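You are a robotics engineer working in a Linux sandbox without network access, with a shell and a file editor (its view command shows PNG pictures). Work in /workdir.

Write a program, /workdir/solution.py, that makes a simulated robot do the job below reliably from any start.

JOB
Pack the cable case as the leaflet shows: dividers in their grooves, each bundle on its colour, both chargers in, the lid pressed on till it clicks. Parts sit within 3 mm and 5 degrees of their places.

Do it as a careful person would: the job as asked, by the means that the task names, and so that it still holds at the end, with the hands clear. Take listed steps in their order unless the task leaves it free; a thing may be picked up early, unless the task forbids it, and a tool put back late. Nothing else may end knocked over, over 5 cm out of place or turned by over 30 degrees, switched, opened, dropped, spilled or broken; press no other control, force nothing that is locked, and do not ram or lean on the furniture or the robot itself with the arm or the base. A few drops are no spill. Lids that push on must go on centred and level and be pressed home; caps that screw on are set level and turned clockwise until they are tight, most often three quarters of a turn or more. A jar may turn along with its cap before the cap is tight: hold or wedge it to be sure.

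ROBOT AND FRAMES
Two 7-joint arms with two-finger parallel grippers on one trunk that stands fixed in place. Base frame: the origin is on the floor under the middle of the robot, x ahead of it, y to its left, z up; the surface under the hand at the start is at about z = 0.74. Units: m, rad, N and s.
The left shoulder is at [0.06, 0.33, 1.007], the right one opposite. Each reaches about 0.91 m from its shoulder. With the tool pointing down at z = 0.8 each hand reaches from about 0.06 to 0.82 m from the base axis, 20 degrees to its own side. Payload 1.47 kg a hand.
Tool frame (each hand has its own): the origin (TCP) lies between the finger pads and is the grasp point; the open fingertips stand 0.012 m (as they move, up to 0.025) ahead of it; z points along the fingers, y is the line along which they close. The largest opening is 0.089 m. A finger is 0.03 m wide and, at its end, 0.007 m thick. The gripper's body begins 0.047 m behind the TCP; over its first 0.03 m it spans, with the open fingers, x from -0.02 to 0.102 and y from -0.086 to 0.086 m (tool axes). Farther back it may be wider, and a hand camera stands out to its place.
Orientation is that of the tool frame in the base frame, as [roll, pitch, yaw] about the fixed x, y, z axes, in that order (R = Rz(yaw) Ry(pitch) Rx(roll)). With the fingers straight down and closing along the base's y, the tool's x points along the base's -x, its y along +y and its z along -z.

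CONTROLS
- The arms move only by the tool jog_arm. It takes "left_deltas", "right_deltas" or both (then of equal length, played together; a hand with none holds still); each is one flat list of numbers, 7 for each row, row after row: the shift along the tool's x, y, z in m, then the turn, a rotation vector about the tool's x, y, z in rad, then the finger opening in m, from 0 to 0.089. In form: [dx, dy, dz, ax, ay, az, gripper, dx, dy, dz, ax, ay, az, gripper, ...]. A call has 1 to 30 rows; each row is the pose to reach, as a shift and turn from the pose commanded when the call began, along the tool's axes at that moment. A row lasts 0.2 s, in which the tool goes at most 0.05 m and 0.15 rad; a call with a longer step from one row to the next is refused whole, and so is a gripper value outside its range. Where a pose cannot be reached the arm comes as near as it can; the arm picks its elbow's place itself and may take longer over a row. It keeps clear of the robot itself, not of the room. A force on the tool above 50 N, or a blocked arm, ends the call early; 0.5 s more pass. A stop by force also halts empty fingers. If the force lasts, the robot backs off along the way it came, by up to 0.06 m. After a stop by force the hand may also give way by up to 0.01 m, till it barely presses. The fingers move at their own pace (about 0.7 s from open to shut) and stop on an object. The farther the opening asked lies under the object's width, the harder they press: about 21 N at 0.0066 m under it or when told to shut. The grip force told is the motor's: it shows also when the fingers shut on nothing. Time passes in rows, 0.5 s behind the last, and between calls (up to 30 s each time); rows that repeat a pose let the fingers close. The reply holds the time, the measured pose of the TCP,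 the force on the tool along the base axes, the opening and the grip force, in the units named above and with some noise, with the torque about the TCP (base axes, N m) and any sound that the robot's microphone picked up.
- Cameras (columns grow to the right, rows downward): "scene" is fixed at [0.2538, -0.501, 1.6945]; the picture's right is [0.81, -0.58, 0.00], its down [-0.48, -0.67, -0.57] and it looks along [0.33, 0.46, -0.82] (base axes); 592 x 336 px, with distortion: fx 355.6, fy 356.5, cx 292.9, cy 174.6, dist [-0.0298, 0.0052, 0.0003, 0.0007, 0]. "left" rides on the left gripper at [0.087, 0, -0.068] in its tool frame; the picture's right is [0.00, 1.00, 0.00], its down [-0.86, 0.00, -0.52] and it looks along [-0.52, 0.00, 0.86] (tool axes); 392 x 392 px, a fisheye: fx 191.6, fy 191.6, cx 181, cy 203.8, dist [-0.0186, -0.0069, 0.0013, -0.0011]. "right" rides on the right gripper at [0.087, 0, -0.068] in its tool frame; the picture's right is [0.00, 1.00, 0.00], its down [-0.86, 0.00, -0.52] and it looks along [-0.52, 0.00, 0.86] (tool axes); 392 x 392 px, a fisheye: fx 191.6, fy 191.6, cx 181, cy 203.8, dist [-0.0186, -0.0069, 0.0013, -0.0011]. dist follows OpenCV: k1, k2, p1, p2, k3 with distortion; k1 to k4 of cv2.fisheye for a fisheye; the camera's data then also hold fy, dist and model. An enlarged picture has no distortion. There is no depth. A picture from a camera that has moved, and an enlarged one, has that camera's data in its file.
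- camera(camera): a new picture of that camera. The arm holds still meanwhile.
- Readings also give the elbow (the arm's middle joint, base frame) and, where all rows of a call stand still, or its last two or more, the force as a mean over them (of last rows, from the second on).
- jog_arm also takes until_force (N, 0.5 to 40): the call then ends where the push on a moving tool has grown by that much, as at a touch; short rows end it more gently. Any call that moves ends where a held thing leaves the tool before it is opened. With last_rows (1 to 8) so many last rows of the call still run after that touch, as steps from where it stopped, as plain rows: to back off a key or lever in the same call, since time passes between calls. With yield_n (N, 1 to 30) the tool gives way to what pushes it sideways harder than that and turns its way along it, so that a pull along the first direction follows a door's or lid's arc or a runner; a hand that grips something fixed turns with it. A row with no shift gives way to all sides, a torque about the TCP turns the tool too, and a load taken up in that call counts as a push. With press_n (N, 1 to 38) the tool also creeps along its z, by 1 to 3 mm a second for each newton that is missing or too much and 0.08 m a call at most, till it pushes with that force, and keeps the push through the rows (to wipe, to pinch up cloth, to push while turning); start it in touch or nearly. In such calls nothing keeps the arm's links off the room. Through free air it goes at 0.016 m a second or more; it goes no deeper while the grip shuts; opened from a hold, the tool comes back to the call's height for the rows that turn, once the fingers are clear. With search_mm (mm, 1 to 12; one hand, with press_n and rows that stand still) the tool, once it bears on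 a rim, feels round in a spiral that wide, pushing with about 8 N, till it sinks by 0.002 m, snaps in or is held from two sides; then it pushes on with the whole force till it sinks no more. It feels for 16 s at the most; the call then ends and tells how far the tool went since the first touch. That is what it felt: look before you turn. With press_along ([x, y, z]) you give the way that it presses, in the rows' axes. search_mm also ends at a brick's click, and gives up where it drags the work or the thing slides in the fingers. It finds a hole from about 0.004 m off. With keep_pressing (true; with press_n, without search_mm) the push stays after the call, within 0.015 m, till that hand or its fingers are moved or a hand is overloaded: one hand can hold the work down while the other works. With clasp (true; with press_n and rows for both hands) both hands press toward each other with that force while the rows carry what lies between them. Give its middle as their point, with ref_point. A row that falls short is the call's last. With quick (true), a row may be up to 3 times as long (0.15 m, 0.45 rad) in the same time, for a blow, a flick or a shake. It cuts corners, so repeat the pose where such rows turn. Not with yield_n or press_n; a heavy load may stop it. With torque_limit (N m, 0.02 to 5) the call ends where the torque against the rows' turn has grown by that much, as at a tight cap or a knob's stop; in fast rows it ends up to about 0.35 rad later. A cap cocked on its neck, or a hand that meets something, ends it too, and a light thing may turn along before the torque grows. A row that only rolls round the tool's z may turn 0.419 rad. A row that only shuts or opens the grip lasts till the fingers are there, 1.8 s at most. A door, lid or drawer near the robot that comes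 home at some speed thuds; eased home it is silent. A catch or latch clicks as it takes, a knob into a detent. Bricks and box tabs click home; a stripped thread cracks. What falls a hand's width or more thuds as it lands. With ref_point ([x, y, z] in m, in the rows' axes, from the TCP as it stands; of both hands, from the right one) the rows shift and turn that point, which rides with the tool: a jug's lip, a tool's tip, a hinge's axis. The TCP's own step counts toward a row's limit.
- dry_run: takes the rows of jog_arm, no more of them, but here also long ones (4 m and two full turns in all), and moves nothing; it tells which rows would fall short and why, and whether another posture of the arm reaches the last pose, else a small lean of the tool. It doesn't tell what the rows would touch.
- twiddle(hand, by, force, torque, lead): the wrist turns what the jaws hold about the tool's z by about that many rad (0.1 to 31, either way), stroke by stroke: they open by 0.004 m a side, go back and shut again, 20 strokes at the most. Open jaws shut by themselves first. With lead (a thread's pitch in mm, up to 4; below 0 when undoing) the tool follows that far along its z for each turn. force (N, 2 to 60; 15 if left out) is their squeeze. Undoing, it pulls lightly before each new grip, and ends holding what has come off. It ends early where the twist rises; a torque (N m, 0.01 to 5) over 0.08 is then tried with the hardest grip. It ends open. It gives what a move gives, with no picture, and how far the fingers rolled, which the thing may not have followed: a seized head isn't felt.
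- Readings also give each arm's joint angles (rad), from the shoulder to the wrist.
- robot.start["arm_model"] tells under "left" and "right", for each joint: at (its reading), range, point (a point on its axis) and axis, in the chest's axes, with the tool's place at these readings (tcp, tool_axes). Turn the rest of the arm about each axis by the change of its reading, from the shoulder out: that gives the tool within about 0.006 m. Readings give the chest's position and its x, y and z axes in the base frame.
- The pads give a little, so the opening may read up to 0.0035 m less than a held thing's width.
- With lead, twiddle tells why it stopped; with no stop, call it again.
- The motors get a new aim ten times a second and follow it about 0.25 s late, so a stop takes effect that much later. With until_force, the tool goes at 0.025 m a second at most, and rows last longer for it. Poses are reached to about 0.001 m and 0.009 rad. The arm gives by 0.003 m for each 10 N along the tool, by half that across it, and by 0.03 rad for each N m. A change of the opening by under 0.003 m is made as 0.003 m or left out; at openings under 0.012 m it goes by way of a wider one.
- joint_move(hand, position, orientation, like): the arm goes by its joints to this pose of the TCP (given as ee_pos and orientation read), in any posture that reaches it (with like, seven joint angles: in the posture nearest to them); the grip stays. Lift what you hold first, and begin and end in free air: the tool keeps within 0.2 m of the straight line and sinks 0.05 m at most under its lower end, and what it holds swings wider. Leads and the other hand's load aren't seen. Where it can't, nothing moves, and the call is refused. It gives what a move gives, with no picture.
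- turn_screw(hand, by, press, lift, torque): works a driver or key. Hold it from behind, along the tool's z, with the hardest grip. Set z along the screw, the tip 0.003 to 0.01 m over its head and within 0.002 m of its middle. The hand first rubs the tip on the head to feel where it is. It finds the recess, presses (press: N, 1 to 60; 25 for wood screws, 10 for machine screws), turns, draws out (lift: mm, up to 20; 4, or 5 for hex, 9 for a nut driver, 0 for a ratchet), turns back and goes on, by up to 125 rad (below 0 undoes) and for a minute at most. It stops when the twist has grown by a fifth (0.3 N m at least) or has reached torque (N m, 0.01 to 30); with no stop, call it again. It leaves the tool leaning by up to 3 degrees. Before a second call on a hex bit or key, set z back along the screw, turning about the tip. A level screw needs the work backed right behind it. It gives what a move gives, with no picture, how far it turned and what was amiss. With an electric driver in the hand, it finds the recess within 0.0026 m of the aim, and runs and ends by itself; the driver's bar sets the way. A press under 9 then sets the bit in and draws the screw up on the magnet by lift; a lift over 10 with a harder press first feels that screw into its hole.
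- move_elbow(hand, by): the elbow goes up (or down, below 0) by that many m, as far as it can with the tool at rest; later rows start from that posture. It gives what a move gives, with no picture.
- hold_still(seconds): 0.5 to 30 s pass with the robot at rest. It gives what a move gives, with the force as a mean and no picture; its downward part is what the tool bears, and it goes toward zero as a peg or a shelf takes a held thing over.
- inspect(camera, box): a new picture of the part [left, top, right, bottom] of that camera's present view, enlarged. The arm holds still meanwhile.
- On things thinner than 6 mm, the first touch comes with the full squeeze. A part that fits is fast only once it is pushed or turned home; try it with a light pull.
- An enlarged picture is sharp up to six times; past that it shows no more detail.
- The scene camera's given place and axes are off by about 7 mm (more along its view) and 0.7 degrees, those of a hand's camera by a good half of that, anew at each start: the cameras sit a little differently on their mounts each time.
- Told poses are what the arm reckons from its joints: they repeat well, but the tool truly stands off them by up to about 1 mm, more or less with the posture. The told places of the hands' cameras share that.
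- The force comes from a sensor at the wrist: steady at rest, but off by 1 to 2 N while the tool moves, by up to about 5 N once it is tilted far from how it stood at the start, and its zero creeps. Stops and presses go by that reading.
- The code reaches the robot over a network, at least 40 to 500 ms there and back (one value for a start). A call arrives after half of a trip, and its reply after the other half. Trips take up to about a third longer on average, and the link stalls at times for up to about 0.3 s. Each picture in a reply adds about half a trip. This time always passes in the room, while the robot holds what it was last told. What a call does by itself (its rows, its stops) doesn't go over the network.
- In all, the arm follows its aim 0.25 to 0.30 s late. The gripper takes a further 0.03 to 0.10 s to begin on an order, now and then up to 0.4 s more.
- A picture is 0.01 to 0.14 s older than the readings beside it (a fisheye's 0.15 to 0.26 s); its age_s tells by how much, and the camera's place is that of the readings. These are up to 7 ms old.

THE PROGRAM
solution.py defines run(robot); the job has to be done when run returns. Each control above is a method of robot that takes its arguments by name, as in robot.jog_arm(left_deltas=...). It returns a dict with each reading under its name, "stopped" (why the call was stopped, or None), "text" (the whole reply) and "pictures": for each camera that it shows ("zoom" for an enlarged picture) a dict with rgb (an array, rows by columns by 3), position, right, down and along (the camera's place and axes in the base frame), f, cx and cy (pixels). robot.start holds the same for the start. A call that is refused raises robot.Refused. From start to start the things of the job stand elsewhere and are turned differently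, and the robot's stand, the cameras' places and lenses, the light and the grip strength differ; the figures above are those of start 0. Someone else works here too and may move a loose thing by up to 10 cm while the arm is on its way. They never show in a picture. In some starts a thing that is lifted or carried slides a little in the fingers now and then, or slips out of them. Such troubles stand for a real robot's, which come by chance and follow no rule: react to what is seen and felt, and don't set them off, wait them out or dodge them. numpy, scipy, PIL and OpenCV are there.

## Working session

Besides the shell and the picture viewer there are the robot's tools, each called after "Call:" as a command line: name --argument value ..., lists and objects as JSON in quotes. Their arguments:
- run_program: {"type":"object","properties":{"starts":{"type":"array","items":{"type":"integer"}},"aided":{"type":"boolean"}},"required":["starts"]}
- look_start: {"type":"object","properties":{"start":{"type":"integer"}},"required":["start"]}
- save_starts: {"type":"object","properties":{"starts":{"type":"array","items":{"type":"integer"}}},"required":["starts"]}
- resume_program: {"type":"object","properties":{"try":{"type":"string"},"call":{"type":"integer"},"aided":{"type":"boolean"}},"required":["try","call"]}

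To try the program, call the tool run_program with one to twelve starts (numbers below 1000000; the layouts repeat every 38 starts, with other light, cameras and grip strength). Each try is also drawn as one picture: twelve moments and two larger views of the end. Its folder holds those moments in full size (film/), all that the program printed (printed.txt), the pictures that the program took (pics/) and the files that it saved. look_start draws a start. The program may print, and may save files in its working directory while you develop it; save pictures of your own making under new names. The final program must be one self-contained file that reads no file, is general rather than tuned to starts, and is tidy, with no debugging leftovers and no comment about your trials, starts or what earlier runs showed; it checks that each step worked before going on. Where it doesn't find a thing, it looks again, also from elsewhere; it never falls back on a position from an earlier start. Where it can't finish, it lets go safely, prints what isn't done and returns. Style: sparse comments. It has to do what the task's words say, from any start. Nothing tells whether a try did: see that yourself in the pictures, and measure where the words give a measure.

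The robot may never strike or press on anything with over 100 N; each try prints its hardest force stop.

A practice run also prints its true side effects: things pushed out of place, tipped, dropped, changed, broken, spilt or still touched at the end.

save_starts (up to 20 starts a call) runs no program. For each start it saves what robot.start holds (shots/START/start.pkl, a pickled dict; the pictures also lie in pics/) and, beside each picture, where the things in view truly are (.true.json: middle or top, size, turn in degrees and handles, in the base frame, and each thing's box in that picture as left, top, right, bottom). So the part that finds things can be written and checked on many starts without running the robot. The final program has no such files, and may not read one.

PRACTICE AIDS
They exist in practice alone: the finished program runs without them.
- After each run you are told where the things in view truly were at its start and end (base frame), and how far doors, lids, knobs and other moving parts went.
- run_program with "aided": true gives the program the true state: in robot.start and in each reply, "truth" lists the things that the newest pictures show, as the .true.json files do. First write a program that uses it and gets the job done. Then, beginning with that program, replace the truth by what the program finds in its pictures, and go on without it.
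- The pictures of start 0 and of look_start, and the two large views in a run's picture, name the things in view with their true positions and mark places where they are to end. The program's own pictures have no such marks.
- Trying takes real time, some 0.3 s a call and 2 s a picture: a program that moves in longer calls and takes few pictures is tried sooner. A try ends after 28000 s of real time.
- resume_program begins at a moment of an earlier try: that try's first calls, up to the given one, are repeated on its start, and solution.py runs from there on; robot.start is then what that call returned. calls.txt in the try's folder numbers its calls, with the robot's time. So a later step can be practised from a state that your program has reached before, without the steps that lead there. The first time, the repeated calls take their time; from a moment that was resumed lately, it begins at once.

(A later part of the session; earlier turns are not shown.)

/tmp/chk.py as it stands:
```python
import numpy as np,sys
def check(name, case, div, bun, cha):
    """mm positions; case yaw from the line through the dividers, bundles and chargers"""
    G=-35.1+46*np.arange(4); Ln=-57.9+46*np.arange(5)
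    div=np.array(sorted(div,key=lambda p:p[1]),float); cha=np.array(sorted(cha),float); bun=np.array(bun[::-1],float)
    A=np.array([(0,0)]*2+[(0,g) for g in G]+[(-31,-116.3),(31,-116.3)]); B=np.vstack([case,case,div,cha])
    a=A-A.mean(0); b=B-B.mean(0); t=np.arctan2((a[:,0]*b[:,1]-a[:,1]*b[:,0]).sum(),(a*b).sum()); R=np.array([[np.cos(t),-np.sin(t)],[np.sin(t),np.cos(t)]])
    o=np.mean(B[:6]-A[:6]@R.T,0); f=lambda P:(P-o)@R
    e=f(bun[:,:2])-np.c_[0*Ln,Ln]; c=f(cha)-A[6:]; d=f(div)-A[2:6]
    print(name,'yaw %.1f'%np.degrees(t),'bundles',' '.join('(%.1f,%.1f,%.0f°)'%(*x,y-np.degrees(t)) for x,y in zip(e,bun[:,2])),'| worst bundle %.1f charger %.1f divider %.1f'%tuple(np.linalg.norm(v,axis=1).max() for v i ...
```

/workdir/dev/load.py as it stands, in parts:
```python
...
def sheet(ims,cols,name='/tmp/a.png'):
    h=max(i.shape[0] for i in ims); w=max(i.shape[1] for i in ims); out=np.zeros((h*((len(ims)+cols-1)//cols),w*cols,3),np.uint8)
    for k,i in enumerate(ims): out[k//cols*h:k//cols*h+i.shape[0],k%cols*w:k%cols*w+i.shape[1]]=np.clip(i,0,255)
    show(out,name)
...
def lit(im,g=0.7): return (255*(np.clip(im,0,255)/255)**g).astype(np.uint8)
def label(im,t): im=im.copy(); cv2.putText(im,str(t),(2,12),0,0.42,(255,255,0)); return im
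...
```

Call:
run_program --starts '[134,135,136,137,138,139,140,141,142,143,144,145]'

```text
start 134: the program ran to its end; ended at 832 s after 574 calls; force stops 0; side effects: none; picture: runs/063_start134/film.png
truly, at the start (base frame, m): case divider middle [0.51, -0.19, 0.766], turned -90.0 degrees; case divider middle [0.546, -0.19, 0.766], turned -90.0 degrees; case divider middle [0.582, -0.19, 0.766], turned -90.0 degrees; case divider middle [0.618, -0.19, 0.766], turned -90.0 degrees; cable bundle middle [0.716, 0.371, 0.761], turned 3.0 degrees; cable bundle middle [0.717, 0.469, 0.758], turned -51.0 degrees; cable bundle middle [0.546, 0.479, 0.757], turned 158.0 degrees; cable bundle middle [0.591, 0.321, 0.761], turned 43.0 degrees; cable bundle middle [0.716, 0.302, 0.761], turned 0.0 degrees; travel charger middle [0.769, -0.138, 0.759], turned 0.0 degrees; travel charger middle [0.754, -0.234, 0.759], turned -49.0 degrees; case lid middle [0.718, 0.09, 0.762], turned -90.0 degrees; cable case middle [0.545, 0.09, 0.766], turned -90.0 degrees; green work board middle [0.628, 0.09, 0.75], turned -90.0 degrees; orange t-shirt middle [0.537, -0.435, 0.767], its own corners (two of the hem, then the upper outer ends) [[0.528, -0.474, 0.746], [0.546, -0.488, 0.745], [0.628, -0.442, 0.746], [0.458, -0.531, 0.745]], the middle of its top edge [0.488, -0.431, 0.745], 25% lying open; laundry basket middle [0.55, -0.442, 0.76], turned -90.0 degrees
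truly, at the end (base frame, m): case divider middle [0.551, 0.142, 0.767], turned 179.0 degrees; case divider middle [0.551, 0.188, 0.767], turned -1.0 degrees; case divider middle [0.55, 0.096, 0.767], turned 179.0 degrees; case divider middle [0.55, 0.05, 0.767], turned 179.0 degrees; cable bundle middle [0.553, 0.212, 0.765], turned -2.0 degrees; cable bundle middle [0.551, 0.164, 0.765], turned 0.0 degrees; cable bundle middle [0.551, 0.118, 0.765], turned 2.0 degrees; cable bundle middle [0.55, 0.074, 0.765], turned 0.0 degrees; cable bundle middle [0.549, 0.028, 0.765], turned -2.0 degrees; travel charger middle [0.518, -0.031, 0.763], turned -91.0 degrees; travel charger middle [0.579, -0.032, 0.763], turned 89.0 degrees; case lid middle [0.55, 0.085, 0.791], turned -91.0 degrees; orange t-shirt middle [0.537, -0.435, 0.767], its own corners (two of the hem, then the upper outer ends) [[0.528, -0.474, 0.746], [0.546, -0.488, 0.745], [0.628, -0.442, 0.746], [0.458, -0.531, 0.745]], the middle of its top edge [0.488, -0.431, 0.745], 25% lying open; laundry basket middle [0.55, -0.442, 0.76], turned -90.0 degrees; cable case middle [0.55, 0.085, 0.766], turned -91.0 degrees
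lay_bundle: the grip read 0.0000 m

start 135: the program ran to its end; ended at 1071 s after 555 calls; force stops 0; side effects: none; picture: runs/063_start135/film.png
truly, at the start (base frame, m): case divider middle [0.56, -0.34, 0.766], turned -90.0 degrees; case divider middle [0.596, -0.34, 0.766], turned -90.0 degrees; case divider middle [0.632, -0.34, 0.766], turned -90.0 degrees; case divider middle [0.668, -0.34, 0.766], turned -90.0 degrees; cable bundle middle [0.766, 0.221, 0.761], turned 3.0 degrees; cable bundle middle [0.706, 0.328, 0.757], turned 166.0 degrees; cable bundle middle [0.576, 0.289, 0.761], turned 48.0 degrees; cable bundle middle [0.612, 0.152, 0.761], turned -147.0 degrees; cable bundle middle [0.766, 0.152, 0.761], turned 0.0 degrees; travel charger middle [0.746, -0.317, 0.759], turned 68.0 degrees; travel charger middle [0.816, -0.396, 0.759], turned 60.0 degrees; case lid middle [0.768, -0.06, 0.762], turned -90.0 degrees; cable case middle [0.594, -0.06, 0.766], turned -90.0 degrees; green work board middle [0.678, -0.06, 0.75], turned -90.0 degrees
truly, at the end (base frame, m): case divider middle [0.604, 0.042, 0.767], turned 180.0 degrees; case divider middle [0.604, -0.005, 0.767], turned 0.0 degrees; case divider middle [0.603, -0.051, 0.767], turned 180.0 degrees; case divider middle [0.604, -0.097, 0.767], turned 180.0 degrees; cable bundle middle [0.604, 0.065, 0.765], turned -1.0 degrees; cable bundle middle [0.604, 0.019, 0.765], turned 1.0 degrees; cable bundle middle [0.603, -0.027, 0.765], turned 2.0 degrees; cable bundle middle [0.604, -0.073, 0.765], turned 0.0 degrees; cable bundle middle [0.604, -0.119, 0.765], turned -2.0 degrees; travel charger middle [0.573, -0.178, 0.763], turned -91.0 degrees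; travel charger middle [0.635, -0.178, 0.763], turned 90.0 degrees; case lid middle [0.604, -0.062, 0.791], turned -90.0 degrees; orange t-shirt middle [0.587, -0.585, 0.767], its own corners (two of the hem, then the upper outer ends) [[0.578, -0.624, 0.746], [0.596, -0.638, 0.745], [0.678, -0.592, 0.746], [0.508, -0.681, 0.745]], the middle of its top edge [0.538, -0.581, 0.745], 25% lying open; cable case middle [0.604, -0.062, 0.766], turned -90.0 degrees; laundry basket middle [0.6, -0.592, 0.76], turned -90.0 degrees
set_divider: the right arm stopped in row 12 (right hand): the held thing left the tool; the commanded pose is now the measured one

start 136: the program ran to its end; ended at 749 s after 476 calls; force stops 0; side effects: none; picture: runs/063_start136/film.png
truly, at the start (base frame, m): case divider middle [0.51, -0.29, 0.766], turned -90.0 degrees; case divider middle [0.546, -0.29, 0.766], turned -90.0 degrees; case divider middle [0.582, -0.29, 0.766], turned -90.0 degrees; case divider middle [0.618, -0.29, 0.766], turned -90.0 degrees; cable bundle middle [0.716, 0.271, 0.761], turned 3.0 degrees; cable bundle middle [0.708, 0.385, 0.753], turned -3.0 degrees; cable bundle middle [0.573, 0.312, 0.761], turned -3.0 degrees; cable bundle middle [0.53, 0.234, 0.761], turned -13.0 degrees; cable bundle middle [0.716, 0.202, 0.761], turned 0.0 degrees; travel charger middle [0.667, -0.242, 0.759], turned -131.0 degrees; travel charger middle [0.674, -0.329, 0.759], turned 82.0 degrees; case lid middle [0.718, -0.01, 0.762], turned -90.0 degrees; cable case middle [0.544, -0.01, 0.766], turned -90.0 degrees; green work board middle [0.628, -0.01, 0.75], turned -90.0 degrees; orange t-shirt middle [0.537, -0.535, 0.767], its own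 corners (two of the hem, then the upper outer ends) [[0.528, -0.574, 0.746], [0.546, -0.588, 0.745], [0.628, -0.542, 0.746], [0.458, -0.631, 0.745]], the middle of its top edge [0.488, -0.531, 0.745], 25% lying open
truly, at the end (base frame, m): case divider middle [0.551, 0.089, 0.767], turned -180.0 degrees; case divider middle [0.551, 0.043, 0.767], turned -180.0 degrees; case divider middle [0.551, -0.002, 0.767], turned -180.0 degrees; case divider middle [0.551, -0.048, 0.767], turned -180.0 degrees; cable bundle middle [0.55, 0.112, 0.765], turned -2.0 degrees; cable bundle middle [0.551, 0.066, 0.765], turned 1.0 degrees; cable bundle middle [0.55, 0.02, 0.765], turned 2.0 degrees; cable bundle middle [0.552, -0.024, 0.765], turned 1.0 degrees; cable bundle middle [0.551, -0.07, 0.765], turned -1.0 degrees; travel charger middle [0.521, -0.13, 0.763], turned -90.0 degrees; travel charger middle [0.583, -0.13, 0.763], turned 90.0 degrees; case lid middle [0.551, -0.013, 0.791], turned -90.0 degrees; orange t-shirt middle [0.537, -0.535, 0.767], its own corners (two of the hem, then the upper outer ends) [[0.528, -0.574, 0.746], [0.546, -0.588, 0.745], [0.628, -0.542, 0.746], [0.458, -0.631, 0.745]], the middle of its top edge [0.488, -0.531, 0.745], 25% lying open; laundry basket middle [0.55, -0.542, 0.76], turned -90.0 degrees; cable case middle [0.551, -0.013, 0.766], turned -90.0 degrees

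start 137: the program ran to its end; ended at 944 s after 568 calls; force stops 0; side effects: none; picture: runs/063_start137/film.png
truly, at the start (base frame, m): case divider middle [0.51, -0.19, 0.766], turned -90.0 degrees; case divider middle [0.546, -0.19, 0.766], turned -90.0 degrees; case divider middle [0.582, -0.19, 0.766], turned -90.0 degrees; case divider middle [0.618, -0.19, 0.766], turned -90.0 degrees; cable bundle middle [0.716, 0.371, 0.761], turned 3.0 degrees; cable bundle middle [0.671, 0.482, 0.755], turned 2.0 degrees; cable bundle middle [0.524, 0.452, 0.76], turned -43.0 degrees; cable bundle middle [0.561, 0.325, 0.761], turned -5.0 degrees; cable bundle middle [0.716, 0.302, 0.761], turned 0.0 degrees; travel charger middle [0.748, -0.158, 0.759], turned 96.0 degrees; travel charger middle [0.46, -0.221, 0.76], turned -99.0 degrees; case lid middle [0.718, 0.09, 0.762], turned -90.0 degrees; cable case middle [0.545, 0.09, 0.766], turned -90.0 degrees; green work board middle [0.628, 0.09, 0.75], turned -90.0 degrees; orange t-shirt middle [0.537, -0.435, 0.767], its own corners (two of the hem, then the upper outer ends) [[0.528, -0.474, 0.746], [0.546, -0.488, 0.745], [0.628, -0.442, 0.746], [0.458, -0.531, 0.745]], the middle of its top edge [0.488, -0.431, 0.745], 25% lying open; laundry basket middle [0.55, -0.442, 0.76], turned -90.0 degrees
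truly, at the end (base frame, m): case divider middle [0.55, 0.192, 0.767], turned 180.0 degrees; case divider middle [0.55, 0.146, 0.767], turned 180.0 degrees; case divider middle [0.55, 0.054, 0.767], turned 180.0 degrees; case divider middle [0.55, 0.1, 0.767], turned 180.0 degrees; cable bundle middle [0.55, 0.216, 0.765], turned -2.0 degrees; cable bundle middle [0.55, 0.166, 0.765], turned -1.0 degrees; cable bundle middle [0.55, 0.124, 0.765], turned 2.0 degrees; cable bundle middle [0.549, 0.077, 0.765], turned 0.0 degrees; cable bundle middle [0.549, 0.032, 0.765], turned -1.0 degrees; travel charger middle [0.518, -0.027, 0.763], turned -90.0 degrees; travel charger middle [0.58, -0.028, 0.763], turned 90.0 degrees; case lid middle [0.55, 0.089, 0.791], turned -90.0 degrees; orange t-shirt middle [0.537, -0.435, 0.767], its own corners (two of the hem, then the upper outer ends) [[0.528, -0.474, 0.746], [0.546, -0.488, 0.745], [0.628, -0.442, 0.746], [0.458, -0.531, 0.745]], the middle of its top edge [0.488, -0.431, 0.745], 25% lying open; laundry basket middle [0.55, -0.442, 0.76], turned -90.0 degrees; cable case middle [0.55, 0.089, 0.766], turned -90.0 degrees

start 138: the program ran to its end; ended at 1375 s after 789 calls; force stops 0; side effects: none; picture: runs/063_start138/film.png
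truly, at the start (base frame, m): case divider middle [0.56, -0.24, 0.766], turned -90.0 degrees; case divider middle [0.596, -0.24, 0.766], turned -90.0 degrees; case divider middle [0.632, -0.24, 0.766], turned -90.0 degrees; case divider middle [0.668, -0.24, 0.766], turned -90.0 degrees; cable bundle middle [0.745, 0.309, 0.761], turned -168.0 degrees; cable bundle middle [0.755, 0.39, 0.761], turned -2.0 degrees; cable bundle middle [0.583, 0.417, 0.757], turned 82.0 degrees; cable bundle middle [0.562, 0.315, 0.761], turned 1.0 degrees; cable bundle middle [0.766, 0.252, 0.761], turned 0.0 degrees; travel charger middle [0.783, -0.214, 0.759], turned -157.0 degrees; travel charger middle [0.713, -0.217, 0.759], turned 7.0 degrees; case lid middle [0.768, 0.04, 0.762], turned -90.0 degrees; cable case middle [0.595, 0.04, 0.766], turned -90.0 degrees; green work board middle [0.678, 0.04, 0.75], turned -90.0 degrees; orange t-shirt middle [0.587, -0.485, 0.767], its own corners (two of the hem, then the upper outer ends) [[0.578, -0.524, 0.746], [0.596, -0.538, 0.745], [0.678, -0.492, 0.746], [0.508, -0.581, 0.745]], the middle of its top edge [0.538, -0.481, 0.745], 25% lying open
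truly, at the end (base frame, m): case divider middle [0.6, 0.144, 0.767], turned 179.0 degrees; case divider middle [0.599, 0.098, 0.767], turned 179.0 degrees; case divider middle [0.599, 0.052, 0.767], turned 179.0 degrees; case divider middle [0.598, 0.006, 0.767], turned 179.0 degrees; cable bundle middle [0.601, 0.168, 0.765], turned -2.0 degrees; cable bundle middle [0.598, 0.121, 0.765], turned 0.0 degrees; cable bundle middle [0.598, 0.078, 0.765], turned -1.0 degrees; cable bundle middle [0.598, 0.03, 0.765], turned -1.0 degrees; cable bundle middle [0.598, -0.015, 0.765], turned -2.0 degrees; travel charger middle [0.566, -0.075, 0.763], turned -91.0 degrees; travel charger middle [0.628, -0.076, 0.763], turned 90.0 degrees; case lid middle [0.598, 0.041, 0.791], turned -91.0 degrees; orange t-shirt middle [0.587, -0.485, 0.767], its own corners (two of the hem, then the upper outer ends) [[0.578, -0.524, 0.746], [0.596, -0.538, 0.745], [0.678, -0.492, 0.746], [0.508, -0.581, 0.745]], the middle of its top edge [0.538, -0.481, 0.745], 25% lying open; laundry basket middle [0.6, -0.492, 0.76], turned -90.0 degrees
fit_lid: it did not go in
fit_lid: it did not go in
fit_lid: it did not go in
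fit_lid: it did not go in

start 139: the program ran to its end; ended at 936 s after 546 calls; force stops 0; side effects: none; picture: runs/063_start139/film.png
truly, at the start (base frame, m): case divider middle [0.511, -0.29, 0.766], turned -90.0 degrees; case divider middle [0.547, -0.29, 0.766], turned -90.0 degrees; case divider middle [0.583, -0.29, 0.766], turned -90.0 degrees; case divider middle [0.619, -0.29, 0.766], turned -90.0 degrees; cable bundle middle [0.76, 0.334, 0.761], turned 125.0 degrees; cable bundle middle [0.637, 0.36, 0.761], turned -176.0 degrees; cable bundle middle [0.518, 0.32, 0.761], turned 133.0 degrees; cable bundle middle [0.56, 0.225, 0.761], turned -5.0 degrees; cable bundle middle [0.715, 0.202, 0.761], turned 0.0 degrees; travel charger middle [0.686, -0.225, 0.759], turned -87.0 degrees; travel charger middle [0.682, -0.344, 0.759], turned -163.0 degrees; case lid middle [0.718, -0.01, 0.762], turned -90.0 degrees; cable case middle [0.545, -0.01, 0.766], turned -90.0 degrees; orange t-shirt middle [0.537, -0.535, 0.767], its own corners (two of the hem, then the upper outer ends) [[0.528, -0.574, 0.746], [0.546, -0.588, 0.745], [0.628, -0.542, 0.746], [0.458, -0.631, 0.745]], the middle of its top edge [0.489, -0.531, 0.745], 25% lying open; green work board middle [0.628, -0.01, 0.75], turned -90.0 degrees; laundry basket middle [0.55, -0.542, 0.76], turned -90.0 degrees
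truly, at the end (base frame, m): case divider middle [0.55, 0.046, 0.767], turned 180.0 degrees; case divider middle [0.55, 0.093, 0.767], turned 180.0 degrees; case divider middle [0.549, -0.045, 0.767], turned 180.0 degrees; case divider middle [0.55, 0.001, 0.767], turned 180.0 degrees; cable bundle middle [0.552, 0.116, 0.765], turned -1.0 degrees; cable bundle middle [0.55, 0.07, 0.765], turned 1.0 degrees; cable bundle middle [0.549, 0.023, 0.765], turned 2.0 degrees; cable bundle middle [0.55, -0.023, 0.765], turned 0.0 degrees; cable bundle middle [0.549, -0.068, 0.765], turned -1.0 degrees; travel charger middle [0.519, -0.127, 0.763], turned -90.0 degrees; travel charger middle [0.581, -0.127, 0.763], turned 90.0 degrees; case lid middle [0.549, -0.011, 0.791], turned -90.0 degrees; orange t-shirt middle [0.537, -0.535, 0.767], its own corners (two of the hem, then the upper outer ends) [[0.528, -0.574, 0.746], [0.546, -0.588, 0.745], [0.628, -0.542, 0.746], [0.458, -0.631, 0.745]], the middle of its top edge [0.489, -0.531, 0.745], 25% lying open; laundry basket middle [0.55, -0.542, 0.76], turned -90.0 degrees; cable case middle [0.549, -0.011, 0.766], turned -90.0 degrees

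start 140: the program ran to its end; ended at 1353 s after 775 calls; force stops 0; side effects: none; picture: runs/063_start140/film.png
truly, at the start (base frame, m): case divider middle [0.51, -0.24, 0.766], turned -90.0 degrees; case divider middle [0.546, -0.24, 0.766], turned -90.0 degrees; case divider middle [0.582, -0.24, 0.766], turned -90.0 degrees; case divider middle [0.618, -0.24, 0.766], turned -90.0 degrees; cable bundle middle [0.604, 0.399, 0.759], turned -121.0 degrees; cable bundle middle [0.686, 0.428, 0.757], turned -94.0 degrees; cable bundle middle [0.514, 0.399, 0.759], turned -90.0 degrees; cable bundle middle [0.561, 0.275, 0.761], turned -5.0 degrees; cable bundle middle [0.716, 0.252, 0.761], turned 0.0 degrees; travel charger middle [0.68, -0.216, 0.759], turned -42.0 degrees; travel charger middle [0.763, -0.251, 0.759], turned -174.0 degrees; case lid middle [0.718, 0.04, 0.762], turned -90.0 degrees; cable case middle [0.545, 0.04, 0.766], turned -90.0 degrees; green work board middle [0.628, 0.04, 0.75], turned -90.0 degrees; orange t-shirt middle [0.537, -0.485, 0.767], its own corners (two of the hem, then the upper outer ends) [[0.528, -0.524, 0.746], [0.546, -0.538, 0.745], [0.628, -0.492, 0.746], [0.458, -0.581, 0.745]], the middle of its top edge [0.488, -0.481, 0.745], 25% lying open
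truly, at the end (base frame, m): case divider middle [0.549, 0.141, 0.767], turned 180.0 degrees; case divider middle [0.549, 0.096, 0.767], turned 180.0 degrees; case divider middle [0.549, 0.049, 0.767], turned 180.0 degrees; case divider middle [0.549, 0.004, 0.767], turned 180.0 degrees; cable bundle middle [0.55, 0.165, 0.765], turned -1.0 degrees; cable bundle middle [0.549, 0.118, 0.765], turned 1.0 degrees; cable bundle middle [0.549, 0.074, 0.765], turned 2.0 degrees; cable bundle middle [0.549, 0.027, 0.765], turned 0.0 degrees; cable bundle middle [0.548, -0.019, 0.765], turned -1.0 degrees; travel charger middle [0.518, -0.078, 0.763], turned -90.0 degrees; travel charger middle [0.58, -0.078, 0.763], turned -90.0 degrees; case lid middle [0.549, 0.038, 0.791], turned -90.0 degrees; orange t-shirt middle [0.537, -0.485, 0.767], its own corners (two of the hem, then the upper outer ends) [[0.528, -0.524, 0.746], [0.546, -0.538, 0.745], [0.628, -0.492, 0.746], [0.458, -0.581, 0.745]], the middle of its top edge [0.488, -0.481, 0.745], 25% lying open; laundry basket middle [0.55, -0.492, 0.76], turned -90.0 degrees; cable case middle [0.549, 0.038, 0.766], turned -90.0 degrees
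lay_bundle: something else came along
seat_charger: the right arm stopped in row 16 (right hand): the held thing left the tool; the commanded pose is now the measured one
fit_lid: the left arm stopped in row 7 (left hand): the held thing left the tool; the commanded pose is now the measured one

start 141: the program ran to its end; ended at 961 s after 583 calls; force stops 0; side effects: none; picture: runs/063_start141/film.png
truly, at the start (base frame, m): case divider middle [0.56, -0.29, 0.766], turned -90.0 degrees; case divider middle [0.596, -0.29, 0.766], turned -90.0 degrees; case divider middle [0.632, -0.29, 0.766], turned -90.0 degrees; case divider middle [0.668, -0.29, 0.766], turned -90.0 degrees; cable bundle middle [0.766, 0.271, 0.761], turned 3.0 degrees; cable bundle middle [0.702, 0.368, 0.758], turned -89.0 degrees; cable bundle middle [0.606, 0.31, 0.761], turned 6.0 degrees; cable bundle middle [0.611, 0.225, 0.761], turned -5.0 degrees; cable bundle middle [0.824, 0.372, 0.758], turned -85.0 degrees; travel charger middle [0.716, -0.247, 0.759], turned -78.0 degrees; travel charger middle [0.811, -0.291, 0.759], turned 111.0 degrees; case lid middle [0.768, -0.01, 0.762], turned -90.0 degrees; cable case middle [0.594, -0.01, 0.766], turned -90.0 degrees; green work board middle [0.678, -0.01, 0.75], turned -90.0 degrees
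truly, at the end (base frame, m): case divider middle [0.599, 0.041, 0.767], turned -179.0 degrees; case divider middle [0.598, 0.087, 0.767], turned -179.0 degrees; case divider middle [0.6, -0.005, 0.767], turned -179.0 degrees; case divider middle [0.601, -0.051, 0.767], turned -179.0 degrees; cable bundle middle [0.601, 0.113, 0.765], turned -2.0 degrees; cable bundle middle [0.599, 0.064, 0.765], turned 1.0 degrees; cable bundle middle [0.6, 0.018, 0.765], turned 3.0 degrees; cable bundle middle [0.6, -0.028, 0.765], turned 2.0 degrees; cable bundle middle [0.602, -0.073, 0.765], turned 0.0 degrees; travel charger middle [0.634, -0.132, 0.763], turned 91.0 degrees; travel charger middle [0.57, -0.133, 0.763], turned -89.0 degrees; case lid middle [0.6, -0.016, 0.791], turned -89.0 degrees; orange t-shirt middle [0.587, -0.535, 0.767], its own corners (two of the hem, then the upper outer ends) [[0.578, -0.574, 0.746], [0.596, -0.588, 0.745], [0.678, -0.542, 0.746], [0.508, -0.631, 0.745]], the middle of its top edge [0.538, -0.531, 0.745], 25% lying open; laundry basket middle [0.6, -0.542, 0.76], turned -90.0 degrees

start 142: the program ran to its end; ended at 1027 s after 655 calls; force stops 0; side effects: none; picture: runs/063_start142/film.png
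truly, at the start (base frame, m): case divider middle [0.51, -0.19, 0.766], turned -90.0 degrees; case divider middle [0.546, -0.19, 0.766], turned -90.0 degrees; case divider middle [0.582, -0.19, 0.766], turned -90.0 degrees; case divider middle [0.618, -0.19, 0.766], turned -90.0 degrees; cable bundle middle [0.716, 0.371, 0.761], turned 3.0 degrees; cable bundle middle [0.567, 0.319, 0.761], turned 140.0 degrees; cable bundle middle [0.719, 0.473, 0.757], turned -37.0 degrees; cable bundle middle [0.544, 0.519, 0.752], turned 178.0 degrees; cable bundle middle [0.716, 0.302, 0.761], turned 0.0 degrees; travel charger middle [0.73, -0.143, 0.759], turned 137.0 degrees; travel charger middle [0.766, -0.219, 0.759], turned -118.0 degrees; case lid middle [0.718, 0.09, 0.762], turned -90.0 degrees; cable case middle [0.545, 0.09, 0.766], turned -90.0 degrees; orange t-shirt middle [0.537, -0.435, 0.767], its own corners (two of the hem, then the upper outer ends) [[0.528, -0.474, 0.746], [0.546, -0.488, 0.745], [0.628, -0.442, 0.746], [0.458, -0.531, 0.745]], the middle of its top edge [0.488, -0.431, 0.745], 25% lying open; green work board middle [0.628, 0.09, 0.75], turned -90.0 degrees; laundry basket middle [0.55, -0.442, 0.76], turned -90.0 degrees
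truly, at the end (base frame, m): case divider middle [0.552, 0.194, 0.767], turned 179.0 degrees; case divider middle [0.551, 0.148, 0.767], turned 179.0 degrees; case divider middle [0.551, 0.102, 0.767], turned 179.0 degrees; case divider middle [0.55, 0.056, 0.767], turned 179.0 degrees; cable bundle middle [0.553, 0.218, 0.765], turned -2.0 degrees; cable bundle middle [0.551, 0.171, 0.765], turned 0.0 degrees; cable bundle middle [0.55, 0.126, 0.765], turned 1.0 degrees; cable bundle middle [0.55, 0.079, 0.765], turned -1.0 degrees; cable bundle middle [0.55, 0.033, 0.765], turned -4.0 degrees; travel charger middle [0.517, -0.024, 0.763], turned -91.0 degrees; travel charger middle [0.58, -0.025, 0.763], turned 89.0 degrees; case lid middle [0.55, 0.091, 0.791], turned -91.0 degrees; orange t-shirt middle [0.537, -0.435, 0.767], its own corners (two of the hem, then the upper outer ends) [[0.528, -0.474, 0.746], [0.546, -0.488, 0.745], [0.628, -0.442, 0.746], [0.458, -0.531, 0.745]], the middle of its top edge [0.488, -0.431, 0.745], 25% lying open; laundry basket middle [0.55, -0.442, 0.76], turned -90.0 degrees; cable case middle [0.55, 0.091, 0.766], turned -91.0 degrees
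set_divider: the right arm stopped in row 6 (right hand): the held thing left the tool; the commanded pose is now the measured one
lay_bundle: the fingers met something

start 143: the program ran to its end; ended at 927 s after 575 calls; force stops 0; side effects: none; picture: runs/063_start143/film.png
truly, at the start (base frame, m): case divider middle [0.51, -0.29, 0.766], turned -90.0 degrees; case divider middle [0.546, -0.29, 0.766], turned -90.0 degrees; case divider middle [0.582, -0.29, 0.766], turned -90.0 degrees; case divider middle [0.618, -0.29, 0.766], turned -90.0 degrees; cable bundle middle [0.716, 0.271, 0.761], turned 3.0 degrees; cable bundle middle [0.702, 0.371, 0.759], turned 28.0 degrees; cable bundle middle [0.535, 0.37, 0.758], turned -47.0 degrees; cable bundle middle [0.517, 0.236, 0.761], turned -122.0 degrees; cable bundle middle [0.716, 0.202, 0.761], turned 0.0 degrees; travel charger middle [0.751, -0.248, 0.759], turned 158.0 degrees; travel charger middle [0.442, -0.236, 0.756], turned 122.0 degrees; case lid middle [0.716, 0.005, 0.762], turned 87.0 degrees; cable case middle [0.544, -0.01, 0.766], turned -90.0 degrees; green work board middle [0.628, -0.01, 0.75], turned -90.0 degrees; orange t-shirt middle [0.537, -0.535, 0.767], its own corners (two of the hem, then the upper outer ends) [[0.528, -0.574, 0.746], [0.546, -0.588, 0.745], [0.628, -0.542, 0.746], [0.458, -0.631, 0.745]], the middle of its top edge [0.488, -0.531, 0.745], 25% lying open; laundry basket middle [0.55, -0.542, 0.76], turned -90.0 degrees
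truly, at the end (base frame, m): case divider middle [0.552, 0.094, 0.767], turned 180.0 degrees; case divider middle [0.553, 0.047, 0.767], turned 180.0 degrees; case divider middle [0.551, 0.001, 0.767], turned 180.0 degrees; case divider middle [0.551, -0.044, 0.767], turned 180.0 degrees; cable bundle middle [0.553, 0.116, 0.765], turned -2.0 degrees; cable bundle middle [0.551, 0.069, 0.765], turned -2.0 degrees; cable bundle middle [0.551, 0.024, 0.765], turned 2.0 degrees; cable bundle middle [0.552, -0.021, 0.765], turned 0.0 degrees; cable bundle middle [0.551, -0.067, 0.765], turned -1.0 degrees; travel charger middle [0.522, -0.125, 0.763], turned -90.0 degrees; travel charger middle [0.583, -0.126, 0.763], turned 89.0 degrees; case lid middle [0.552, -0.009, 0.791], turned 90.0 degrees; orange t-shirt middle [0.537, -0.535, 0.767], its own corners (two of the hem, then the upper outer ends) [[0.528, -0.574, 0.746], [0.546, -0.588, 0.745], [0.628, -0.542, 0.746], [0.458, -0.631, 0.745]], the middle of its top edge [0.488, -0.531, 0.745], 25% lying open; laundry basket middle [0.55, -0.542, 0.76], turned -90.0 degrees; cable case middle [0.552, -0.009, 0.766], turned -90.0 degrees

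start 144: the program ran to its end; ended at 861 s after 602 calls; force stops 0; side effects: none; picture: runs/063_start144/film.png
truly, at the start (base frame, m): case divider middle [0.56, -0.34, 0.766], turned -90.0 degrees; case divider middle [0.596, -0.34, 0.766], turned -90.0 degrees; case divider middle [0.632, -0.34, 0.766], turned -90.0 degrees; case divider middle [0.668, -0.34, 0.766], turned -90.0 degrees; cable bundle middle [0.766, 0.221, 0.761], turned 3.0 degrees; cable bundle middle [0.755, 0.29, 0.761], turned -2.0 degrees; cable bundle middle [0.626, 0.305, 0.759], turned -46.0 degrees; cable bundle middle [0.611, 0.175, 0.761], turned -5.0 degrees; cable bundle middle [0.766, 0.152, 0.761], turned 0.0 degrees; travel charger middle [0.77, -0.281, 0.759], turned 148.0 degrees; travel charger middle [0.763, -0.365, 0.759], turned 63.0 degrees; case lid middle [0.768, -0.06, 0.762], turned -90.0 degrees; cable case middle [0.594, -0.06, 0.766], turned -90.0 degrees; green work board middle [0.678, -0.06, 0.75], turned -90.0 degrees
truly, at the end (base frame, m): case divider middle [0.6, -0.005, 0.767], turned 180.0 degrees; case divider middle [0.6, 0.041, 0.767], turned 180.0 degrees; case divider middle [0.599, -0.097, 0.767], turned 180.0 degrees; case divider middle [0.599, -0.051, 0.767], turned 180.0 degrees; cable bundle middle [0.601, 0.064, 0.765], turned -1.0 degrees; cable bundle middle [0.6, 0.018, 0.765], turned 1.0 degrees; cable bundle middle [0.598, -0.028, 0.765], turned 2.0 degrees; cable bundle middle [0.599, -0.074, 0.765], turned 1.0 degrees; cable bundle middle [0.599, -0.121, 0.765], turned 0.0 degrees; travel charger middle [0.567, -0.178, 0.763], turned -90.0 degrees; travel charger middle [0.631, -0.178, 0.763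], turned 90.0 degrees; case lid middle [0.599, -0.062, 0.791], turned -90.0 degrees; orange t-shirt middle [0.587, -0.585, 0.767], its own corners (two of the hem, then the upper outer ends) [[0.578, -0.624, 0.746], [0.596, -0.638, 0.745], [0.678, -0.592, 0.746], [0.508, -0.681, 0.745]], the middle of its top edge [0.538, -0.581, 0.745], 25% lying open; cable case middle [0.599, -0.062, 0.766], turned -90.0 degrees; laundry basket middle [0.6, -0.592, 0.76], turned -90.0 degrees

start 145: the program ran to its end; ended at 849 s after 522 calls; force stops 0; side effects: none; picture: runs/063_start145/film.png
truly, at the start (base frame, m): case divider middle [0.51, -0.34, 0.766], turned -90.0 degrees; case divider middle [0.546, -0.34, 0.766], turned -90.0 degrees; case divider middle [0.582, -0.34, 0.766], turned -90.0 degrees; case divider middle [0.618, -0.34, 0.766], turned -90.0 degrees; cable bundle middle [0.716, 0.221, 0.761], turned 3.0 degrees; cable bundle middle [0.668, 0.331, 0.757], turned -128.0 degrees; cable bundle middle [0.546, 0.293, 0.761], turned -31.0 degrees; cable bundle middle [0.542, 0.196, 0.761], turned 6.0 degrees; cable bundle middle [0.716, 0.152, 0.761], turned 0.0 degrees; travel charger middle [0.725, -0.276, 0.759], turned 138.0 degrees; travel charger middle [0.705, -0.367, 0.759], turned 111.0 degrees; case lid middle [0.718, -0.06, 0.762], turned -90.0 degrees; orange t-shirt middle [0.537, -0.585, 0.767], its own corners (two of the hem, then the upper outer ends) [[0.528, -0.624, 0.746], [0.546, -0.638, 0.745], [0.628, -0.592, 0.746], [0.458, -0.681, 0.745]], the middle of its top edge [0.488, -0.581, 0.745], 25% lying open; laundry basket middle [0.55, -0.592, 0.76], turned -90.0 degrees; cable case middle [0.544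, -0.06, 0.766], turned -90.0 degrees; green work board middle [0.628, -0.06, 0.75], turned -90.0 degrees
truly, at the end (base frame, m): case divider middle [0.55, 0.042, 0.767], turned -180.0 degrees; case divider middle [0.55, -0.004, 0.767], turned -180.0 degrees; case divider middle [0.55, -0.096, 0.767], turned -180.0 degrees; case divider middle [0.55, -0.05, 0.767], turned -180.0 degrees; cable bundle middle [0.55, 0.065, 0.765], turned -1.0 degrees; cable bundle middle [0.549, 0.019, 0.765], turned 2.0 degrees; cable bundle middle [0.549, -0.027, 0.765], turned 2.0 degrees; cable bundle middle [0.55, -0.073, 0.765], turned 0.0 degrees; cable bundle middle [0.55, -0.118, 0.765], turned -1.0 degrees; travel charger middle [0.52, -0.178, 0.763], turned -90.0 degrees; travel charger middle [0.582, -0.177, 0.763], turned 90.0 degrees; case lid middle [0.55, -0.061, 0.791], turned -90.0 degrees; orange t-shirt middle [0.537, -0.585, 0.767], its own corners (two of the hem, then the upper outer ends) [[0.528, -0.624, 0.746], [0.546, -0.638, 0.745], [0.628, -0.592, 0.746], [0.458, -0.681, 0.745]], the middle of its top edge [0.488, -0.581, 0.745], 25% lying open; cable case middle [0.55, -0.061, 0.766], turned -90.0 degrees; laundry basket middle [0.55, -0.592, 0.76], turned -90.0 degrees
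```

```bash
cd /workdir; cat > /tmp/c63.py <<'EOF'
exec(open('/tmp/chk.py').read())
check(134,(550,85),[(551,142),(551,188),(550,96),(550,50)],[(553,212,-2),(551,164,0),(551,118,2),(550,74,0),(549,28,-2)],[(518,-31),(579,-32)])
check(135,(604,-62),[(604,42),(604,-5),(603,-51),(604,-97)],[(604,65,-1),(604,19,1),(603,-27,2),(604,-73,0),(604,-119,-2)],[(573,-178),(635,-178)])
check(136,(551,-13),[(551,89),(551,43),(551,-2),(551,-48)],[(550,112,-2),(551,66,1),(550,20,2),(552,-24,1),(551,-70,-1)],[(521,-130),(583,-130)])
check(137,(550,89),[(550,192),(550,146),(550,54),(550,100)],[(550,216,-2),(550,166,-1),(550,124,2),(549,77,0),(549,32,-1)],[(518,-27),(580,-28)])
check(138,(598,41),[(600,144),(599,98),(599,52),(598,6)],[(601,168,-2),(598,121,0),(598,78,-1),(598,30,-1),(598,-15,-2)],[(566,-75),(628,-76)])
check(139,(549,-11),[(550,46),(550,93),(549,-45),(550,1)],[(552,116,-1),(550,70,1),(549,23,2),(550,-23,0),(549,-68,-1)],[(519,-127),(581,-127)])
check(140,(549,38),[(549,141),(549,96),(549,49),(549,4)],[(550,165,-1),(549,118,1),(549,74,2),(549,27,0),(548,-19,-1)],[(518,-78),(580,-78)])
check(141,(600,-16),[(599,41),(598,87),(600,-5),(601,-51)],[(601,113,-2),(599,64,1),(600,18,3),(600,-28,2),(602,-73,0)],[(634,-132),(570,-133)])
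check(142,(550,91),[(552,194),(551,148),(551,102),(550,56)],[(553,218,-2),(551,171,0),(550,126,1),(550,79,-1),(550,33,-4)],[(517,-24),(580,-25)])
check(143,(552,-9),[(552,94),(553,47),(551,1),(551,-44)],[(553,116,-2),(551,69,-2),(551,24,2),(552,-21,0),(551,-67,-1)],[(522,-125),(583,-126)])
check(144,(599,-62),[(600,-5),(600,41),(599,-97),(599,-51)],[(601,64,-1),(600,18,1),(598,-28,2),(599,-74,1),(599,-121,0)],[(567,-178),(631,-178)])
check(145,(550,-61),[(550,42),(550,-4),(550,-96),(550,-50)],[(550,65,-1),(549,19,2),(549,-27,2),(550,-73,0),(550,-118,-1)],[(520,-178),(582,-177)])
EOF
python3 /tmp/c63.py; for s in 137 138 140 141; do ls runs/063_start$s/pics | grep png | tr '\n' ' ' | sed 's/.png//g; s/_left/L/g; s/_right/R/g; s/_zoom/z/g'; echo; done
```

```text
134 yaw -0.7 bundles (-0.4,0.8,-1°) (0.1,0.8,1°) (0.5,-1.2,3°) (-0.0,-1.2,1°) (1.4,0.9,-1°) | worst bundle 1.6 charger 0.7 divider 0.4
135 yaw 0.0 bundles (0.1,0.7,-2°) (0.1,0.7,-0°) (-0.8,0.7,2°) (0.2,0.7,1°) (0.2,0.7,-1°) | worst bundle 1.1 charger 0.1 divider 0.9
136 yaw 0.3 bundles (-0.4,1.2,-1°) (0.8,1.2,1°) (-0.9,-0.8,2°) (0.3,-0.8,1°) (-0.5,-0.8,-2°) | worst bundle 1.4 charger 0.7 divider 0.7
137 yaw -0.3 bundles (-0.6,0.8,-1°) (-0.8,-0.2,0°) (-0.1,0.8,2°) (-0.3,-3.2,-1°) (-0.6,0.8,-2°) | worst bundle 3.2 charger 0.6 divider 0.4
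138 yaw -0.7 bundles (0.4,1.8,-1°) (-0.2,0.8,-0°) (-0.9,2.8,-0°) (-1.4,-0.2,1°) (1.0,0.9,-1°) | worst bundle 2.9 charger 0.4 divider 0.5
139 yaw 0.0 bundles (-0.5,0.3,-1°) (0.5,-0.7,-0°) (-0.5,-0.7,2°) (0.5,0.3,1°) (2.5,0.3,-1°) | worst bundle 2.5 charger 0.6 divider 0.7
140 yaw 0.0 bundles (-1.0,0.5,-1°) (0.0,0.5,0°) (0.0,1.5,2°) (0.0,-0.5,1°) (1.0,0.5,-1°) | worst bundle 1.5 charger 0.1 divider 0.7
141 yaw 1.0 bundles (0.9,0.8,-1°) (-0.3,-0.2,1°) (0.5,-0.2,2°) (0.4,-0.2,-0°) (3.2,2.8,-3°) | worst bundle 4.3 charger 1.2 divider 0.3
142 yaw -0.9 bundles (0.6,-0.2,-3°) (-0.1,-0.2,-0°) (-0.9,0.8,2°) (-0.6,-0.2,1°) (0.7,0.9,-1°) | worst bundle 1.2 charger 0.9 divider 0.5
143 yaw 0.0 bundles (-0.8,0.2,-1°) (0.2,0.2,-0°) (-0.8,-0.8,2°) (-0.8,-1.8,-2°) (1.2,-0.8,-2°) | worst bundle 2.0 charger 1.3 divider 1.3
144 yaw -0.2 bundles (0.0,-1.2,0°) (-0.2,-0.2,1°) (-1.4,-0.2,2°) (0.4,-0.2,1°) (1.2,-0.2,-1°) | worst bundle 1.4 charger 1.3 divider 0.5
145 yaw 0.3 bundles (-0.4,0.8,-1°) (-0.2,-0.2,-0°) (-0.9,-0.2,2°) (-0.7,-0.2,2°) (0.6,-0.2,-1°) | worst bundle 1.0 charger 0.6 divider 0.4
000L 000R 000_scene 006L 010L 014L 018L 021L 028L 037R 040R 044R 048R 051R 058R 064R 068z 079R 080z 100R 103z 113R 114z 133R 137z 146R 147z 166R 169z 178R 179z 202L 206z 210z 214z 223z 226L 238L 239z 241z 246L 249z 253z 257z 266z 269L 281L 282z 284z 297L 298z 300z 305L 308z 312z 316L 319z 336z 340z 344z 353z 356L 367L 368z 371z 383L 384z 386z 390L 394z 398z 402z 410z 413L 427L 428z 430z 434L 437z 442z 446z 454z 457L 469L 470z 472z 478R 481z 485z 489z 499R 500z 533R 536z 540z 544z 548z 552R 555R 558z 562z 566z 576R 577z 597L 600L 606L 610L 
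000L 000R 000_scene 006L 010L 014L 018L 021L 028L 038R 041R 045R 049R 053R 059R 066R 070z 081R 082z 102R 105z 115R 116z 135R 139z 148R 149z 167R 171z 180R 181z 201L 204z 208z 213L 216z 234z 238z 243z 251z 255L 267L 268z 270z 274L 277z 281z 286z 294z 297L 311L 312z 314z 319L 322z 326z 330z 339z 342L 354L 355z 357z 367L 368z 370z 383L 384z 386z 399L 400z 402z 415L 416z 418z 430L 431z 433z 446L 447z 449z 453L 456z 460z 464z 473z 476L 488L 489z 491z 495L 498z 502z 506z 514z 518L 531R 532z 534z 538R 541z 546z 552L 557z 575z 579z 583z 591L 592z 616R 619z 623z 627z 636R 637z 661L 664L 678L 681L 688L 692L 713L 715L 718L 725L 729L 750L 752L 755L 762L 766L 787L 789L 793L 799L 803L 824L 826L 829L 836L 840L 
000L 000R 000_scene 006L 010L 014L 018L 022L 028L 038R 041R 045R 049R 053R 060R 066R 070z 081R 082z 102R 105z 115R 116z 135R 139z 148R 149z 168R 171z 180R 181z 201L 204z 208z 213L 216z 234z 238z 243z 251z 255L 267L 268z 270z 274L 277z 281z 285L 289z 305z 309z 314z 322z 325L 337L 338z 340z 344L 348z 352z 356L 359z 375z 379z 384z 392z 395L 407L 408z 410z 423L 424z 426z 430L 433z 437z 441z 456L 459L 460z 462z 466L 469z 473z 477L 481z 495z 499z 504z 512z 515L 527L 528z 530z 534L 537z 541z 545z 553z 557L 570R 571z 573z 577R 580z 583z 587z 595R 596z 613R 617z 620z 623z 638L 643z 647z 659L 664R 667z 670z 673z 684R 685z 703R 704z 706z 710R 711z 713z 720L 721z 723z 727L 728z 730z 734L 735z 737z 741L 742z 744z 748L 749z 751z 755L 756z 758z 762L 763z 765z 770L 771z 773z 777L 780L 786L 794L 796L 812L 815L 821L 825L 
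000L 000R 000_scene 007L 010L 014L 018L 021L 028L 037R 040R 044R 048R 051R 058R 064R 068z 079R 080z 100R 103z 113R 114z 133R 136z 145R 146z 165R 168z 177R 178z 198L 202z 206z 210z 219z 222L 234L 235z 237z 242L 245z 249z 255R 261z 280z 284z 288z 297z 300R 316L 318L 319z 321z 334L 335z 337z 341L 344z 349z 353z 361z 364L 376L 377z 379z 383L 386z 390z 395z 403z 406L 420R 421z 423z 429L 432z 437z 443R 448z 466z 470z 474z 483z 486R 499R 500z 503z 507R 510z 514z 518z 527R 528z 550R 553z 558z 562z 571R 572z 594R 597R 612R 615R 621R 625R 
```

```bash
cd /workdir; cat > /tmp/v1.py <<'EOF'
exec(open('/workdir/dev/load.py').read())
def im(s,n):
    f=glob.glob(f'runs/063_start{s}/pics/{n:03d}_*.png')[0]; a=np.array(Image.open(f).convert('RGB')); return label(cv2.resize(lit(a),(400,400),interpolation=cv2.INTER_AREA),f'{s} {n}')
L=[(137,282),(137,284),(137,298),(137,300),(141,235),(141,237),(141,319),(141,321),(138,355),(138,357),(138,368),(138,370),(138,416),(138,418),(138,447),(138,449)]
sheet([im(*a) for a in L],4)
EOF
python3 /tmp/v1.py
```

```text
(no output)
```

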